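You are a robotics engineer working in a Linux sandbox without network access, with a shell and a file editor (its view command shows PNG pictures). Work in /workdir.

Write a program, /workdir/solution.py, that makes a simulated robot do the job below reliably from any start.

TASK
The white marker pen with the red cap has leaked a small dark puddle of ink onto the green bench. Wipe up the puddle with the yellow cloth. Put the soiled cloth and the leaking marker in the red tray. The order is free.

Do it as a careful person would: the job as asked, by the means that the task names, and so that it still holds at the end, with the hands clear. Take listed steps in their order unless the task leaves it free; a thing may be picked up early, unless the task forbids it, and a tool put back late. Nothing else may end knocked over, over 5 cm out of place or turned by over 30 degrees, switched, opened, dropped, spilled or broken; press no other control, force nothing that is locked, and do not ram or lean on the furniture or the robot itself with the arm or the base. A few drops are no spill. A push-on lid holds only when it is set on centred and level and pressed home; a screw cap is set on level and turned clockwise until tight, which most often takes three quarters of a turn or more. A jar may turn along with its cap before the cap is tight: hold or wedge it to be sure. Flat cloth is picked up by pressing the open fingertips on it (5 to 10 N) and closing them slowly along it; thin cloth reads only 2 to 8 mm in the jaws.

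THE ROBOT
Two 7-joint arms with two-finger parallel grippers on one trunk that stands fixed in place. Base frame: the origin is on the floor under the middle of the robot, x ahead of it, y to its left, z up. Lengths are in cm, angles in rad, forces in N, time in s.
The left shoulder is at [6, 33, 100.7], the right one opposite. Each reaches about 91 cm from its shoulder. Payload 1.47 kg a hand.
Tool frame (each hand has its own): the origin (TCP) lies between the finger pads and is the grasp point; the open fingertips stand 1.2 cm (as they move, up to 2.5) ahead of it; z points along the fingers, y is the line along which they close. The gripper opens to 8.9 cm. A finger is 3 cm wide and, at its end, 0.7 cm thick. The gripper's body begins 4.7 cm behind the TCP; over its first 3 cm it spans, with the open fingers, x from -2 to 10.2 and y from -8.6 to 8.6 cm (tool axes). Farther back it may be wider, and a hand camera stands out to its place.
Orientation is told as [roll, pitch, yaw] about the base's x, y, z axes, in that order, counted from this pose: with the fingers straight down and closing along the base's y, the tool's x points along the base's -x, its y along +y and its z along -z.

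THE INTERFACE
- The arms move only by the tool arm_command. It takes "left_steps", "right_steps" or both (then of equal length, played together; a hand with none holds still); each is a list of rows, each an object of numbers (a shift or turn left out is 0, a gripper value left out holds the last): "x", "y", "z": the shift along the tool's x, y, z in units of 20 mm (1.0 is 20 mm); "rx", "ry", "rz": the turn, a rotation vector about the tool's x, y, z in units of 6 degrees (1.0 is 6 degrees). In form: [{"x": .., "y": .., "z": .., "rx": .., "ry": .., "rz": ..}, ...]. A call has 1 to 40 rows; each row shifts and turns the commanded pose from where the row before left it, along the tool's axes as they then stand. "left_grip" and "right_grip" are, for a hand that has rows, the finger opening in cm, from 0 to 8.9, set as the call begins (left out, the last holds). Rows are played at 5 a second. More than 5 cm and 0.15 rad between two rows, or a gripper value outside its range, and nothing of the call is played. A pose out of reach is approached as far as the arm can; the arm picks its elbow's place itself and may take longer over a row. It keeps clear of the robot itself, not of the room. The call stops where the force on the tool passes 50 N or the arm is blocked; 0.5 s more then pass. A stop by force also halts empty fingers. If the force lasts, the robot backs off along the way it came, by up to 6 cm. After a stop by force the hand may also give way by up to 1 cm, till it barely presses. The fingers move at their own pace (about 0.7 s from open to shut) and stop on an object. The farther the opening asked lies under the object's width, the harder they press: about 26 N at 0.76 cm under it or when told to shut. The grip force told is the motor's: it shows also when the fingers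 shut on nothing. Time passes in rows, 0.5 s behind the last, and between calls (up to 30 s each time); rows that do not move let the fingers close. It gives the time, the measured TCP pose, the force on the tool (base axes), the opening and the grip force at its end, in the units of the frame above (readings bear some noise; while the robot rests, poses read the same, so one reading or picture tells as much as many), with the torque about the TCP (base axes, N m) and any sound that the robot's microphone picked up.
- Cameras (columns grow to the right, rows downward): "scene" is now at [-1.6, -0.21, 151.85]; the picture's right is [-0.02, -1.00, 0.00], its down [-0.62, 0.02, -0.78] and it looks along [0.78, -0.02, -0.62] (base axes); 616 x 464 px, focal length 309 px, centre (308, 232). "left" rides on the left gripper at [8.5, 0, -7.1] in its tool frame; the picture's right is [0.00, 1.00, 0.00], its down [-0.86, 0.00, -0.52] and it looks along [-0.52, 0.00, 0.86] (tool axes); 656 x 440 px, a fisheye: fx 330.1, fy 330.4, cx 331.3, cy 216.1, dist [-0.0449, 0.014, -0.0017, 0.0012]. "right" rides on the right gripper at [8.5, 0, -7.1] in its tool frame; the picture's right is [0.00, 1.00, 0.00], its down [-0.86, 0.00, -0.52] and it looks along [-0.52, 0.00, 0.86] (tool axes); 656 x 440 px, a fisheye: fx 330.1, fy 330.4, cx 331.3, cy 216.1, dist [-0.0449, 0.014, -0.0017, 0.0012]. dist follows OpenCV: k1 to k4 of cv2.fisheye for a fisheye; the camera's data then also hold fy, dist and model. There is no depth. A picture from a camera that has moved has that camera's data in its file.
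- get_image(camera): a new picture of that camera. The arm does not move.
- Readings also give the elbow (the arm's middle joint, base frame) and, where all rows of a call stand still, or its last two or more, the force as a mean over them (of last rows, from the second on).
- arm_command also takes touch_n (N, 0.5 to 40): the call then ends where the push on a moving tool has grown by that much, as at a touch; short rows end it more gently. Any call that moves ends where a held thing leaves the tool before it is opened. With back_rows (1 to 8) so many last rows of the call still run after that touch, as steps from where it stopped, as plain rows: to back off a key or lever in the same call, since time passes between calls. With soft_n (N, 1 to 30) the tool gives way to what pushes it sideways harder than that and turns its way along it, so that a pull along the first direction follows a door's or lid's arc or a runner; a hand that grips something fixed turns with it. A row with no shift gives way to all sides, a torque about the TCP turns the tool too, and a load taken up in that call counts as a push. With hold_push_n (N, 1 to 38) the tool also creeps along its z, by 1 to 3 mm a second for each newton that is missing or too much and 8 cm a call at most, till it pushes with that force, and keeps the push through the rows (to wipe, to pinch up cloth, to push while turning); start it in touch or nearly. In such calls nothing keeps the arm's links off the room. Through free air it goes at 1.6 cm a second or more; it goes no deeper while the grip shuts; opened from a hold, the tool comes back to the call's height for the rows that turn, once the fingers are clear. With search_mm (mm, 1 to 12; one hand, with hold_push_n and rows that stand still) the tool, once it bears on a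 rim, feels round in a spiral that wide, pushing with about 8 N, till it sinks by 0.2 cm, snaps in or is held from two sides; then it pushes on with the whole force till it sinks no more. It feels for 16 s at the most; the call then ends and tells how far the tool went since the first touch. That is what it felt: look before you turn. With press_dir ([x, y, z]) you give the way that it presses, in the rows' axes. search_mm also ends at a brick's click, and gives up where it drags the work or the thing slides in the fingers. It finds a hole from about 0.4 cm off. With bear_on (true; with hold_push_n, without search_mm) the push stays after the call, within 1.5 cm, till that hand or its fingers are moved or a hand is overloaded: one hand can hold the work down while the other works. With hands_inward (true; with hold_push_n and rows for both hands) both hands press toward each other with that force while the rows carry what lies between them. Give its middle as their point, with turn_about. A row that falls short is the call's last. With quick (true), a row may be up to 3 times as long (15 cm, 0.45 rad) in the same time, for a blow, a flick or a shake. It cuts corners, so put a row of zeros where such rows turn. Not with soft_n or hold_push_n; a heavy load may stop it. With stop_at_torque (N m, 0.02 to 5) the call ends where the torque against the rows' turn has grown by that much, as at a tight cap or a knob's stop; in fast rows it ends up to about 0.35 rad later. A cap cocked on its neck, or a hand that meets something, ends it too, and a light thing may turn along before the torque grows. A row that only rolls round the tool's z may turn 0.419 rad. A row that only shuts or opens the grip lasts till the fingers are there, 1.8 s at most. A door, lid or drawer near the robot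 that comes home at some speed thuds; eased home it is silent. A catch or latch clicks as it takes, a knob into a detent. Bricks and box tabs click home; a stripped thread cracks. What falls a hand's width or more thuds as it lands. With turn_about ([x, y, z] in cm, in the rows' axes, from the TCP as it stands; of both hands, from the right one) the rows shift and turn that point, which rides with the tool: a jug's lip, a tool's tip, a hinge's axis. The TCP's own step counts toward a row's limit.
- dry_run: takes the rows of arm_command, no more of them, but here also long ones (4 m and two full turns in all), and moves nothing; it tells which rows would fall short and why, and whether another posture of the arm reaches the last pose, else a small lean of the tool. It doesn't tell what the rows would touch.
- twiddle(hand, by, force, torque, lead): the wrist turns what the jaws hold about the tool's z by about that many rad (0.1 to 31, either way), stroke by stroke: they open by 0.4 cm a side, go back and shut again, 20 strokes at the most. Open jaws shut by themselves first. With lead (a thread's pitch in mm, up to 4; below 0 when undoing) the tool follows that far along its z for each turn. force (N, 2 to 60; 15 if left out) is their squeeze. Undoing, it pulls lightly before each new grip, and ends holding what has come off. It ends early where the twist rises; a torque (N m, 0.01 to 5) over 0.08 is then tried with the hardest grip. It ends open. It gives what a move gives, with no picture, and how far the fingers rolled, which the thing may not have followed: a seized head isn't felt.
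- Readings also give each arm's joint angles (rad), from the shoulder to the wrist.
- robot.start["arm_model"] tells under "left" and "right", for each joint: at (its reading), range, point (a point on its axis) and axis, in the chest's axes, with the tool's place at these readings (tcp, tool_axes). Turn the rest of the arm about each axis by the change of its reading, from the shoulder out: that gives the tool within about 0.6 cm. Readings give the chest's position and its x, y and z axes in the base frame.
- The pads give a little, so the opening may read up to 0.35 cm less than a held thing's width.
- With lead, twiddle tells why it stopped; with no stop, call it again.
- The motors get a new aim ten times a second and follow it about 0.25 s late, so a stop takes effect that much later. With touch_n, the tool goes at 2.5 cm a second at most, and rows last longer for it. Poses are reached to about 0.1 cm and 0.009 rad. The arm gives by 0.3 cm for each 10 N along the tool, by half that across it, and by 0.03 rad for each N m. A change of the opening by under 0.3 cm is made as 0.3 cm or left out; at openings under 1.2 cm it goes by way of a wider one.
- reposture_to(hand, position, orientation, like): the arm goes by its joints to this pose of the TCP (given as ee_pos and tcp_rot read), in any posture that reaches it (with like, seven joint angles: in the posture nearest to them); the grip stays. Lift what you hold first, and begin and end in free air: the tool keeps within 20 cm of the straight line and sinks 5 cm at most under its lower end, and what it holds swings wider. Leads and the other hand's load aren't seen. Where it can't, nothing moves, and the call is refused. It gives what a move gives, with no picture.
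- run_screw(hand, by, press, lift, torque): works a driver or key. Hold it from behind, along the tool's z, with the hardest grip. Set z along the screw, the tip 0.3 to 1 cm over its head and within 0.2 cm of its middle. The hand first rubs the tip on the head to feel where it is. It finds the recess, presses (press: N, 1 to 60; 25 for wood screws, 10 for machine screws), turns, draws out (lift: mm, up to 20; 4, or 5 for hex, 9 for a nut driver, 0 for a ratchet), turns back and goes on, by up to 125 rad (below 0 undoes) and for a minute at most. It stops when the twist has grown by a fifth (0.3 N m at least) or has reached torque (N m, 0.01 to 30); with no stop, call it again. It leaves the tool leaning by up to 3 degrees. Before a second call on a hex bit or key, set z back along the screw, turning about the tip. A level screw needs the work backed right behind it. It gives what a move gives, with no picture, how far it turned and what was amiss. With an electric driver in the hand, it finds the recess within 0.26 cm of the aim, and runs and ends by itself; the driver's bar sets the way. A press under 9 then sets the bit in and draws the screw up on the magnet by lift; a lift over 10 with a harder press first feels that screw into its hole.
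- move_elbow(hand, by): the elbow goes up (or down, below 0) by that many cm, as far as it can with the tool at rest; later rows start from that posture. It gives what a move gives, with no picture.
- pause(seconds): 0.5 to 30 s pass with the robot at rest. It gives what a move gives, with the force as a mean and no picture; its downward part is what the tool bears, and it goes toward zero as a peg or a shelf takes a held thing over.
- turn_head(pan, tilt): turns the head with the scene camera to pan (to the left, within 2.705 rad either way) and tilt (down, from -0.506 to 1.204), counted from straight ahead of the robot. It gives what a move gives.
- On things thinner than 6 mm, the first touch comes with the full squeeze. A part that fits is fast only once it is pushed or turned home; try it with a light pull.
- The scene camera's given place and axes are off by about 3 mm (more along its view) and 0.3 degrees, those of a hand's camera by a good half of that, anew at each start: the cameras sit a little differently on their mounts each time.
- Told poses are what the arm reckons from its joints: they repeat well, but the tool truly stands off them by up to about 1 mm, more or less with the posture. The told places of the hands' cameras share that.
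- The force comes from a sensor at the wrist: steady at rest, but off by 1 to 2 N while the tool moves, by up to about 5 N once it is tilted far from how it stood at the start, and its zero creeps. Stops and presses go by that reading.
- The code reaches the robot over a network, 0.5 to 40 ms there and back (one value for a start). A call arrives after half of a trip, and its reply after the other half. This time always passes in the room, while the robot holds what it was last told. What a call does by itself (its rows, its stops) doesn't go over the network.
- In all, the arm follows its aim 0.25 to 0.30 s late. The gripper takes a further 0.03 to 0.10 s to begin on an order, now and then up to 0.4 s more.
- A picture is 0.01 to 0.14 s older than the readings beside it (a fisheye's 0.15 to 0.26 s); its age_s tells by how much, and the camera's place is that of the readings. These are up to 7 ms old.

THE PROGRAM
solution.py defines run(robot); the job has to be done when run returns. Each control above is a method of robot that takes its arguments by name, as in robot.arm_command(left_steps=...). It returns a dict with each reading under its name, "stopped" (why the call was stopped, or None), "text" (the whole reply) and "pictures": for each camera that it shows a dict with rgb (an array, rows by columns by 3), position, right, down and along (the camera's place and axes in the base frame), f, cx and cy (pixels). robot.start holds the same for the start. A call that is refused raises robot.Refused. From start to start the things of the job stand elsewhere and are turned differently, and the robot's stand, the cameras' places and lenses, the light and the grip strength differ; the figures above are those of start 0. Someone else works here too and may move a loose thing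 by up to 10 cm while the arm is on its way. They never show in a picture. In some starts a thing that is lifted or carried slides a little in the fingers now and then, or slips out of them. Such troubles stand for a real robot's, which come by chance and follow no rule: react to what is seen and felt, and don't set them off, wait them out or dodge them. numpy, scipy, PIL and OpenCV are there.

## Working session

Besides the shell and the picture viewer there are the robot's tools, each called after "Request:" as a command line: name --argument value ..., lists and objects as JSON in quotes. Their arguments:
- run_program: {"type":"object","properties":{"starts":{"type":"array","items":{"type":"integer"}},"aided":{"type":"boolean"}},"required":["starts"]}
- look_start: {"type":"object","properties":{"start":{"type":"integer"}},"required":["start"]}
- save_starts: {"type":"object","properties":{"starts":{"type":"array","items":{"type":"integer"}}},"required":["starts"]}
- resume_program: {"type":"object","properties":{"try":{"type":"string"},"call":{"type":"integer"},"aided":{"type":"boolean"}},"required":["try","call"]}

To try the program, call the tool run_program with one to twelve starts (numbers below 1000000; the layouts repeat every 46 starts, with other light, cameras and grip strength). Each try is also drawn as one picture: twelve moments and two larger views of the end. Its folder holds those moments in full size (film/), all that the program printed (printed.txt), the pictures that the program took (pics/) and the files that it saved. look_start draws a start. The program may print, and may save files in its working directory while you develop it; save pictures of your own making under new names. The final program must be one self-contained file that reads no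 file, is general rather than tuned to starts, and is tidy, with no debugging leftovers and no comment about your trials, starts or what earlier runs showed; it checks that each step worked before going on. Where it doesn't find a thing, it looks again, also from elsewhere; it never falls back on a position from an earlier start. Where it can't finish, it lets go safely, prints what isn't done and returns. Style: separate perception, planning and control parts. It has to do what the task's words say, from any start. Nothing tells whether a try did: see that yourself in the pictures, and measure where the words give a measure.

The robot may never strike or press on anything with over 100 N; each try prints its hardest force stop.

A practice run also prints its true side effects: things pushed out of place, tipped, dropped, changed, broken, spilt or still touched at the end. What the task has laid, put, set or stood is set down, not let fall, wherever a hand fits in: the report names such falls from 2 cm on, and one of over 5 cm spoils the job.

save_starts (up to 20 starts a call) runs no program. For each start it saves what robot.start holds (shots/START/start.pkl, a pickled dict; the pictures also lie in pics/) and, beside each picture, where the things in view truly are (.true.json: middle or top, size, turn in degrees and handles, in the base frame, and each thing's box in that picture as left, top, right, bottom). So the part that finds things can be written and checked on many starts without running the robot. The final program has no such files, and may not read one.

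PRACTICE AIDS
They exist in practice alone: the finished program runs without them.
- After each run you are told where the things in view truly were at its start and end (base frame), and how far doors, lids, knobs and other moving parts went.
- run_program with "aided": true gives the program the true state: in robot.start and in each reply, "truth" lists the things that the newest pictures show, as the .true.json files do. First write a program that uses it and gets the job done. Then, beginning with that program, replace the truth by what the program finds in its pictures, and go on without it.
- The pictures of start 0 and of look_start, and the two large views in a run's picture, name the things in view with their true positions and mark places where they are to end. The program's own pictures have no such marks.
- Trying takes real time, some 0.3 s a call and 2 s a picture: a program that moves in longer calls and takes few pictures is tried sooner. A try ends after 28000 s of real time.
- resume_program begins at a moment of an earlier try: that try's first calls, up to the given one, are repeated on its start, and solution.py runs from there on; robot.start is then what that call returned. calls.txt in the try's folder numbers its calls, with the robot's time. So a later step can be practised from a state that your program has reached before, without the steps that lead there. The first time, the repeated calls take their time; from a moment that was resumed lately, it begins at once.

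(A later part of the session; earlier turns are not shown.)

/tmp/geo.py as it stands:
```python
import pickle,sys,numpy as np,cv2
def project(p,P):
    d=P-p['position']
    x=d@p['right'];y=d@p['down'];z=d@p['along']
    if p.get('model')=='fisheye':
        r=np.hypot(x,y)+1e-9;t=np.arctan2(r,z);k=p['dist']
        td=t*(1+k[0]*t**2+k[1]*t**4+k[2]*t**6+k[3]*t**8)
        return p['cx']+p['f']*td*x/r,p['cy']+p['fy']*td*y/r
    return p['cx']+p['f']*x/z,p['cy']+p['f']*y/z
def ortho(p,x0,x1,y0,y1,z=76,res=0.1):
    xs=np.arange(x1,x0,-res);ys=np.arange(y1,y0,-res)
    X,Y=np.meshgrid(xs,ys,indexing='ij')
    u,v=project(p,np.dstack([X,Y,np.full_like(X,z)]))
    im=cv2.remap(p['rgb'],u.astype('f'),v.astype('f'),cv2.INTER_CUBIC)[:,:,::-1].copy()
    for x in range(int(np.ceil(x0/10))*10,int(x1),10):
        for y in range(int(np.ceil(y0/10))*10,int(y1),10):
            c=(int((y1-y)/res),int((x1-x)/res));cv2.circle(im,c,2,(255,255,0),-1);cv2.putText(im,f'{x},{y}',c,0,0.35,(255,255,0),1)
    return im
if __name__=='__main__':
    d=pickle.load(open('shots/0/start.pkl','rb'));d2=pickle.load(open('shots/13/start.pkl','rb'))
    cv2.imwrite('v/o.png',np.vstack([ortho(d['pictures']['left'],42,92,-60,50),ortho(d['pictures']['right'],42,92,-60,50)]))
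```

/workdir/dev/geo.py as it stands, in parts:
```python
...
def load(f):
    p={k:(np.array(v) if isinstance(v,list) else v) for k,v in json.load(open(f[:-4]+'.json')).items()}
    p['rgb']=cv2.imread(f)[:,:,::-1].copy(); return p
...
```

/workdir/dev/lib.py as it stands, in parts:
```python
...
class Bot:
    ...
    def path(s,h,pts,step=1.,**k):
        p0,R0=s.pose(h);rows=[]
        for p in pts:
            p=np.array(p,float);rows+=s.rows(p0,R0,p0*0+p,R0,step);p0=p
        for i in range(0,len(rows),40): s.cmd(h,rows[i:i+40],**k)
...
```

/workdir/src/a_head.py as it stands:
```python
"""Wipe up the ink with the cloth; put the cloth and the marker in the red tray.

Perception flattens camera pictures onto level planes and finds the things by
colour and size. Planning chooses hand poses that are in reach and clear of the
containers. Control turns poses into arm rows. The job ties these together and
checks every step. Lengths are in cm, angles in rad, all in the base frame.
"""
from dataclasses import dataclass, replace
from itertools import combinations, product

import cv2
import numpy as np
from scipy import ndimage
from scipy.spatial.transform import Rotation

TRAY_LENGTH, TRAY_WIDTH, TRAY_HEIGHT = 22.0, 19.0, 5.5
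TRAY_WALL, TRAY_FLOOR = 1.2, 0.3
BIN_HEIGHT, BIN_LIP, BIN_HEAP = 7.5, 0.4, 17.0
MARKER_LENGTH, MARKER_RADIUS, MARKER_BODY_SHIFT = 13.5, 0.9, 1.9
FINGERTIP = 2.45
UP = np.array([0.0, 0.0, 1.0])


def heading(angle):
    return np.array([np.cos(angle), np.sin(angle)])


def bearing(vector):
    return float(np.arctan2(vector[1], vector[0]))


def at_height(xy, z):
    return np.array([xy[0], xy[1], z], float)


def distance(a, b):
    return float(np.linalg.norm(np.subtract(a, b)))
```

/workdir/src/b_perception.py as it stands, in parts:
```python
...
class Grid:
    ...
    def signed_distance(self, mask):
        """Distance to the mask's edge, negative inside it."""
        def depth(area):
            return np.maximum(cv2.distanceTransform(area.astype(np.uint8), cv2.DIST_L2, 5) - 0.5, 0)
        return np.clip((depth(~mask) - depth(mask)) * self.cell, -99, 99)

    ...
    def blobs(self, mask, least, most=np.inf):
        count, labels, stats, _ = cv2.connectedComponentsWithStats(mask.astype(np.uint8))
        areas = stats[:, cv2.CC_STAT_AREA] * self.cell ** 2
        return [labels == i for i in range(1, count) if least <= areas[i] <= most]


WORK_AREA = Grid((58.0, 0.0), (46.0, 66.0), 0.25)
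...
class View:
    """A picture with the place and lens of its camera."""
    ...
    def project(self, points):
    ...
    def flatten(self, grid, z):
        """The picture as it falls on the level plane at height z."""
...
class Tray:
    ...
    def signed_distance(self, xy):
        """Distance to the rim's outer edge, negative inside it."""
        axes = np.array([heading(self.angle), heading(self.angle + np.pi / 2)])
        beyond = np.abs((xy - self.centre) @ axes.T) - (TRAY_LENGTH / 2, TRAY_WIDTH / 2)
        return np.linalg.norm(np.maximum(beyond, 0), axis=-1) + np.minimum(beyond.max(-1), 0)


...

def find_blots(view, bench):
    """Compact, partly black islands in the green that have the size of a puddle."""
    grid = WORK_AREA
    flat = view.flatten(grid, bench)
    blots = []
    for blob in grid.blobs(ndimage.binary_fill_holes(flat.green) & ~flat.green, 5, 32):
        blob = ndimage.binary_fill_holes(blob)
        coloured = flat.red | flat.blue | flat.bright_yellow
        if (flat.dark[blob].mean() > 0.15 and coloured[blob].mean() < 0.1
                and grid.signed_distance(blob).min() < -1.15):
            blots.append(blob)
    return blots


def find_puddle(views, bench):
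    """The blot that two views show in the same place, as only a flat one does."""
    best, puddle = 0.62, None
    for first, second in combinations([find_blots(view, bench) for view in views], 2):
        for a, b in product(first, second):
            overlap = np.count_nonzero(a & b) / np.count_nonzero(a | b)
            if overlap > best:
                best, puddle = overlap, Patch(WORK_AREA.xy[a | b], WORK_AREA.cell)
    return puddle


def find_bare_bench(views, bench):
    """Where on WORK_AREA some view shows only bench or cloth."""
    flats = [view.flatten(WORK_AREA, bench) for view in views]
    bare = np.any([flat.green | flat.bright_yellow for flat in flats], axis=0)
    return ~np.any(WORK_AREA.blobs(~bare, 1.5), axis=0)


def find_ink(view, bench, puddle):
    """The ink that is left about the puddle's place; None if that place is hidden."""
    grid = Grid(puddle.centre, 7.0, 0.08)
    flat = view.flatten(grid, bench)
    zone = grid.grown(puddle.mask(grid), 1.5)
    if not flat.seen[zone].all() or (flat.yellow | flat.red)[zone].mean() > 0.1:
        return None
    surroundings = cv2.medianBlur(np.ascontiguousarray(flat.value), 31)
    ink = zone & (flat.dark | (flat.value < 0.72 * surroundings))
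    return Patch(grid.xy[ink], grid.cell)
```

```bash
cd /workdir; grep -h "find_ink\|not done\|^done" runs/007_start*/printed.txt; ls runs/007_start1/pics | grep left.png; cat dev/m.py dev/tp.py dev/stats.py dev/geo.py
```

```text
not done: putting the cloth in the tray, putting the marker in the tray, wiping up the puddle
not done: wiping up the puddle
not done: putting the cloth in the tray, wiping up the puddle
not done: putting the cloth in the tray, putting the marker in the tray, wiping up the puddle
000_left.png
import sys,cv2,numpy as np,glob,os
def mont(files,out='/workdir/v/m.png',cols=3,sc=1.0):
    ims=[]
    for f in files:
        im=cv2.imread(f); c=np.zeros((464,656,3),np.uint8); im=im[:464,:656]; c[:im.shape[0],:im.shape[1]]=im
        cv2.putText(c,'/'.join(f.split('/')[-3::2]),(10,25),0,.7,(0,255,255),2); ims.append(cv2.resize(c,None,fx=sc,fy=sc,interpolation=cv2.INTER_AREA))
    while len(ims)%cols: ims.append(ims[0]*0)
    cv2.imwrite(out,np.vstack([np.hstack(ims[i:i+cols]) for i in range(0,len(ims),cols)]))
if __name__=='__main__':
    run=glob.glob(f'/workdir/runs/{sys.argv[1]}_*')[0]
    sc=float(os.environ.get('SC',0.75)); cols=int(os.environ.get('COLS',3))
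    fs=sorted(glob.glob(run+'/pics/*.png'))[3:]
    if len(sys.argv)>2: fs=[f for f in fs if os.path.basename(f)[:3] in ['%03d'%int(a) for a in sys.argv[2:]]]
    mont(fs,sc=sc,cols=cols)
import sys,time,pickle,numpy as np
sys.path.insert(0,'dev')
from stats import truth
exec(open('src/a_head.py').read()+open('src/b_perception.py').read())
for s in range(34):
    d=pickle.load(open(f'shots/{s}/start.pkl','rb')); th=truth(s)
    V={k:View(p) for k,p in d['pictures'].items()}
    t0=time.time();z=find_bench_height(list(V.values()));t1=time.time()
    tr=find_tray(list(V.values()),76);t2=time.time()
    out=f'{s} z={z} tray '+(f"{(tr.centre-(th['reject tray']['centre'][:2] if th else 0)).round(1)} {np.degrees(tr.angle):.0f}" if tr else 'None')
    for k,v in V.items():
        m=find_marker(v,76.9,tr)
        out+=f' | {k[0]} '+(f"{(m.centre-(th['marker pen']['centre'][:2] if th else 0)).round(1)} {(np.degrees(m.angle)-(th['marker pen']['yaw'] if th else 0)+180)%360-180:.0f}" if m else '-')
        c=find_cloth(v,76.1)
        out+=' c'+(f"{c.area:.0f}" if c else '-')+' b%d'%len(find_blots(v,76))
    p=find_puddle(list(V.values()),76)
    out+=' pud '+(f"{(p.centre-(np.array(th['cleaning cloth']['centre'][:2])-[61.8,19.8] if th else 0)).round(1)} {p.area:.0f}" if p else '-')
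    print(out,'%.1f %.1f %.1f'%(t1-t0,t2-t1,time.time()-t2))
import sys; sys.path.insert(0,'dev')
from geo import *
import glob,os
def truth(s):
    th={}
    for f in glob.glob(f'shots/{s}/pics/*.true.json'):
        for t in json.load(open(f))['things']: th[t['name']]=t
    return th
if __name__=='__main__':
  acc={}
  for s in range(34):
    th=truth(s)
    if not th: continue
    d=pickle.load(open(f'shots/{s}/start.pkl','rb'))
    c=np.array(th['cleaning cloth']['centre']);m=np.array(th['marker pen']['centre']);a=np.radians(th['marker pen']['yaw']);u=np.array([np.cos(a),np.sin(a),0])
    t=np.array(th['reject tray']['centre']);off=c-[61.8,19.8,76.1]
    pts={'cloth':c+[-5,0,0],'cap':m+4.3*u,'body':m-0*u+[0,0,.3],'tray':t+[-3,0,-2],'puddle':off+[58.5,-8.5,76],'bench':off+[54,-2,76],'bench2':off+[54,5,76],'bin':off+[56,-46,81],'card':off+[135,10,76],'floor':off+[40,-10,76]}
    for cam in ('right','scene'):
        p=d['pictures'][cam]; im=cv2.GaussianBlur(p['rgb'],(0,0),.8); hsv=cv2.cvtColor(im,cv2.COLOR_RGB2HSV)
        for k,P in pts.items():
            x,y=project(p,P);x=int(round(x));y=int(round(y))
            if 0<=x<im.shape[1] and 0<=y<im.shape[0]: acc.setdefault((k,cam),[]).append(tuple(int(v) for v in hsv[y,x]))
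  for k,v in sorted(acc.items()): print(k,' '.join('%d/%d/%d'%x for x in v))
import pickle,sys,numpy as np,cv2,json
def load(f):
    p={k:(np.array(v) if isinstance(v,list) else v) for k,v in json.load(open(f[:-4]+'.json')).items()}
    p['rgb']=cv2.imread(f)[:,:,::-1].copy(); return p
def project(p,P):
    d=P-p['position']
    x=d@p['right'];y=d@p['down'];z=d@p['along']
    if p.get('model')=='fisheye':
        r=np.hypot(x,y)+1e-9;t=np.arctan2(r,z);k=p['dist']
        td=t*(1+k[0]*t**2+k[1]*t**4+k[2]*t**6+k[3]*t**8)
        return p['cx']+p['f']*td*x/r,p['cy']+p['fy']*td*y/r
    return p['cx']+p['f']*x/z,p['cy']+p['f']*y/z
def ortho(p,x0,x1,y0,y1,z=76,res=0.1):
    xs=np.arange(x1,x0,-res);ys=np.arange(y1,y0,-res)
    X,Y=np.meshgrid(xs,ys,indexing='ij')
    u,v=project(p,np.dstack([X,Y,np.full_like(X,z)]))
    im=cv2.remap(p['rgb'],u.astype('f'),v.astype('f'),cv2.INTER_CUBIC)[:,:,::-1].copy()
    for x in range(int(np.ceil(x0/10))*10,int(x1),10):
        for y in range(int(np.ceil(y0/10))*10,int(y1),10):
            c=(int((y1-y)/res),int((x1-x)/res));cv2.circle(im,c,2,(255,255,0),-1);cv2.putText(im,f'{x},{y}',c,0,0.35,(255,255,0),1)
    return im
```

```bash
cd /workdir; ls runs/007_start1/pics | grep right.png | tr '\n' ' '; echo; ls runs/007_start2/pics | grep right.png | tr '\n' ' '; echo; head -5 runs/007_start1/calls.txt; nproc; free -g
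```

```text
000_right.png 004_right.png 006_right.png 012_right.png 015_right.png 018_right.png 026_right.png 028_right.png 030_right.png 038_right.png 041_right.png 043_right.png 051_right.png 054_right.png 057_right.png 060_right.png 067_right.png 069_right.png 072_right.png 074_right.png 118_right.png 123_right.png 162_right.png 166_right.png 204_right.png 207_right.png 243_right.png 246_right.png 281_right.png 285_right.png 306_right.png 315_right.png 
000_right.png 004_right.png 006_right.png 012_right.png 015_right.png 018_right.png 026_right.png 034_right.png 037_right.png 039_right.png 083_right.png 087_right.png 130_right.png 134_right.png 173_right.png 180_right.png 183_right.png 
1 4.5 s arm_command
2 7.0 s arm_command
3 7.0 s get_image
4 8.3 s arm_command
5 8.4 s get_image
2
               total        used        free      shared  buff/cache   available
Mem:               3           0           3           0           0           3
Swap:              0           0           0
```

```bash
cd /workdir; SC=0.8 COLS=3 python3 dev/m.py 007_start1 6 15 54 57 60 69 118 162 315 2>&1 || (sed -i "s/{sys.argv\[1\]}_\*/{sys.argv[1]}*/" dev/m.py; SC=0.8 COLS=3 python3 dev/m.py 007_start1 6 15 54 57 60 69 118 162 315)
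```

```text
Traceback (most recent call last):
  File "/workdir/dev/m.py", line 10, in <module>
    run=glob.glob(f'/workdir/runs/{sys.argv[1]}_*')[0]
        ~~~~~~~~~~~~~~~~~~~~~~~~~~~~~~~~~~~~~~~~~~~^^^
IndexError: list index out of range
```

View /workdir/v/m.png

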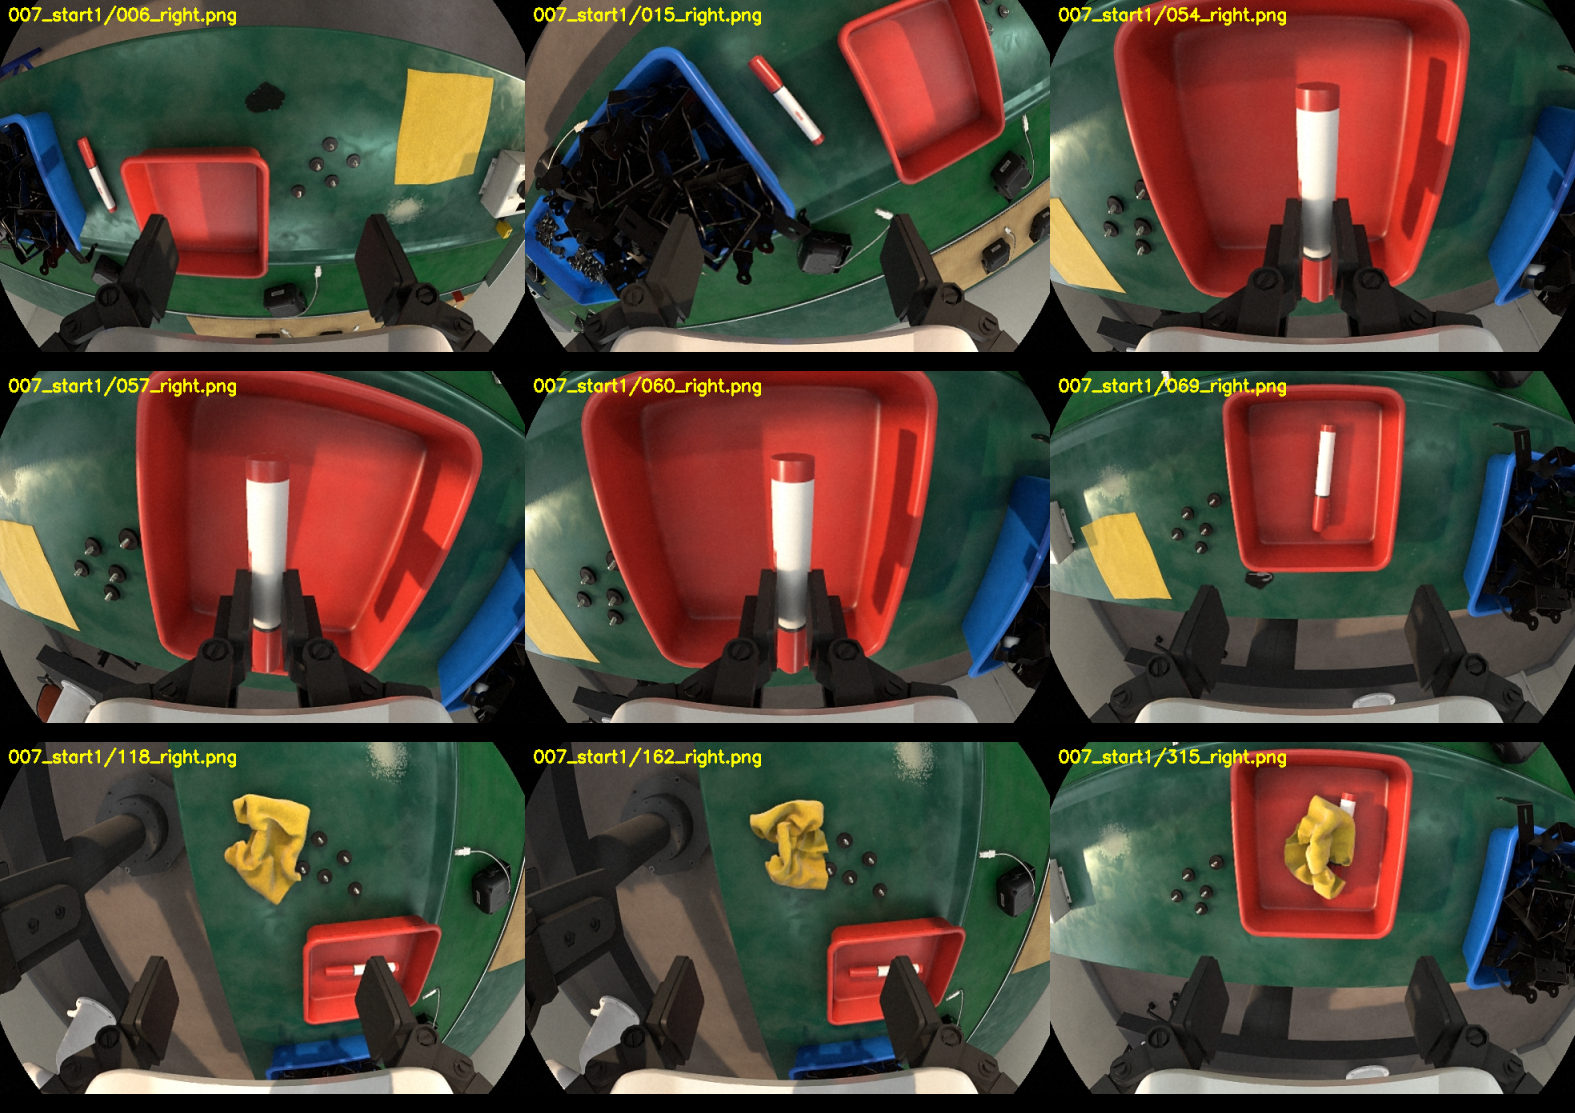

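```bash
cd /workdir; sed -i "s/{sys.argv\[1\]}_\*/{sys.argv[1]}*/" dev/m.py; python3 - <<'E'
import json,glob
print(json.dumps(json.load(open('shots/0/pics/000_right.true.json')))[:1500])
E
python3 - <<'E'
import re
p='/workdir/src/b_perception.py'
s=open(p).read()
old=s[s.index("def find_blots("):s.index("def find_puddle(")]
new='''def islands(flat, least, most):
    """The blobs on WORK_AREA that have green all round them."""
    enclosed = ndimage.binary_fill_holes(flat.green) & ~flat.green
    return [ndimage.binary_fill_holes(blob) for blob in WORK_AREA.blobs(enclosed, least, most)]


def find_blots(view, bench):
    """Compact, partly black islands that have the size of a puddle."""
    flat = view.flatten(WORK_AREA, bench)
    coloured = flat.red | flat.blue | flat.bright_yellow
    return [blob for blob in islands(flat, 5, 32)
            if flat.dark[blob].mean() > 0.15 and coloured[blob].mean() < 0.1
            and WORK_AREA.signed_distance(blob).min() < -1.15]


'''
s=s.replace(old,new)
old=s[s.index("def find_ink("):]
new='''def find_loose_things(views, bench):
    """Where on WORK_AREA any view shows a small island that is darker than a glint."""
    loose = np.zeros(WORK_AREA.shape, bool)
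    for view in views:
        flat = view.flatten(WORK_AREA, bench)
        for blob in islands(flat, 1.5, 40):
            around = ndimage.binary_dilation(blob, iterations=3) & ~blob
            if np.percentile(flat.value[blob], 35) < 0.9 * np.median(flat.value[around]):
                loose |= blob
    return loose


'''+old
s=s.replace(old,new)
open(p,'w').write(s)
E
cat > dev/tl.py <<'E'
import sys,glob,pickle,numpy as np,cv2
sys.path.insert(0,'dev')
from geo import load
exec(open('src/a_head.py').read()+open('src/b_perception.py').read())
tiles=[]
def tile(views,name):
    v=views[-1]
    col,row=v.project(np.dstack([WORK_AREA.xy,np.full(WORK_AREA.shape,76.)]))
    im=cv2.remap(v.rgb,col,row,cv2.INTER_LINEAR)[:,:,::-1].copy()
    lo=find_loose_things(views,76); bare=find_bare_bench(views,76)
    im[~bare]=im[~bare]//2+np.array([60,0,0],np.uint8)
    im[lo&~ndimage.binary_erosion(lo)]=(255,0,255)
    im=np.ascontiguousarray(im.transpose(1,0,2)[::-1,::-1][40:,60:460]); cv2.putText(im,name,(5,15),0,.5,(0,255,255),1); tiles.append(im)
for s in (0,1,2,32):
    f=sorted(glob.glob(f'runs/007_start{s}/pics/*.png'))
    V=[View(load(x)) for x in f[:3]]
    R=[View(load(x)) for x in f[3:8] if 'right' in x]
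    tile(V[::-1],f'{s} start'); tile(R[:1],'top0'); tile(R[1:2],'top1'); tile(V+R[:3],'all')
cv2.imwrite('v/m.png',np.vstack([np.hstack(tiles[i:i+4]) for i in range(0,len(tiles),4)]))
E
python3 dev/tl.py
```

```text
{"time_s": 0.0, "things": [{"name": "cleaning cloth", "centre": [61.8, 19.8, 76.1], "corners": [[71.3, 12.0, 76.1], [69.4, 29.6, 76.1], [51.7, 27.8, 76.1], [53.7, 10.2, 76.1]], "top_z": 76.2, "own_corners": [[51.7, 27.8, 76.1], [53.7, 10.2, 76.1], [71.3, 12.0, 76.1], [69.4, 29.6, 76.1]], "lies_open": 1.0, "box": [477, 209, 567, 295]}, {"name": "reject tray", "centre": [75.0, -17.0, 78.7], "size": [22.0, 19.0, 5.5], "yaw": 0.0, "tilt": 0, "foot_top_z": [76.0, 81.5], "box": [272, 275, 387, 364]}, {"name": "marker pen", "centre": [68.7, -30.8, 76.9], "size": [13.5, 2.0, 1.8], "yaw": -173.0, "tilt": 0, "foot_top_z": [76.0, 77.8], "box": [239, 262, 267, 320]}, {"name": "thumb screw", "centre": [64.8, 0.5, 76.8], "size": [2.1, 2.1, 1.6], "yaw": -10.0, "tilt": 180, "foot_top_z": [76.0, 77.6], "box": [422, 268, 434, 280]}, {"name": "thumb screw", "centre": [67.2, 4.2, 76.8], "size": [2.1, 2.1, 1.6], "yaw": 170.0, "tilt": 180, "foot_top_z": [76.0, 77.6], "box": [438, 277, 449, 288]}, {"name": "thumb screw", "centre": [67.8, -1.0, 76.8], "size": [2.1, 2.1, 1.6], "yaw": 60.0, "tilt": 180, "foot_top_z": [76.0, 77.6], "box": [410, 281, 423, 291]}]}
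```

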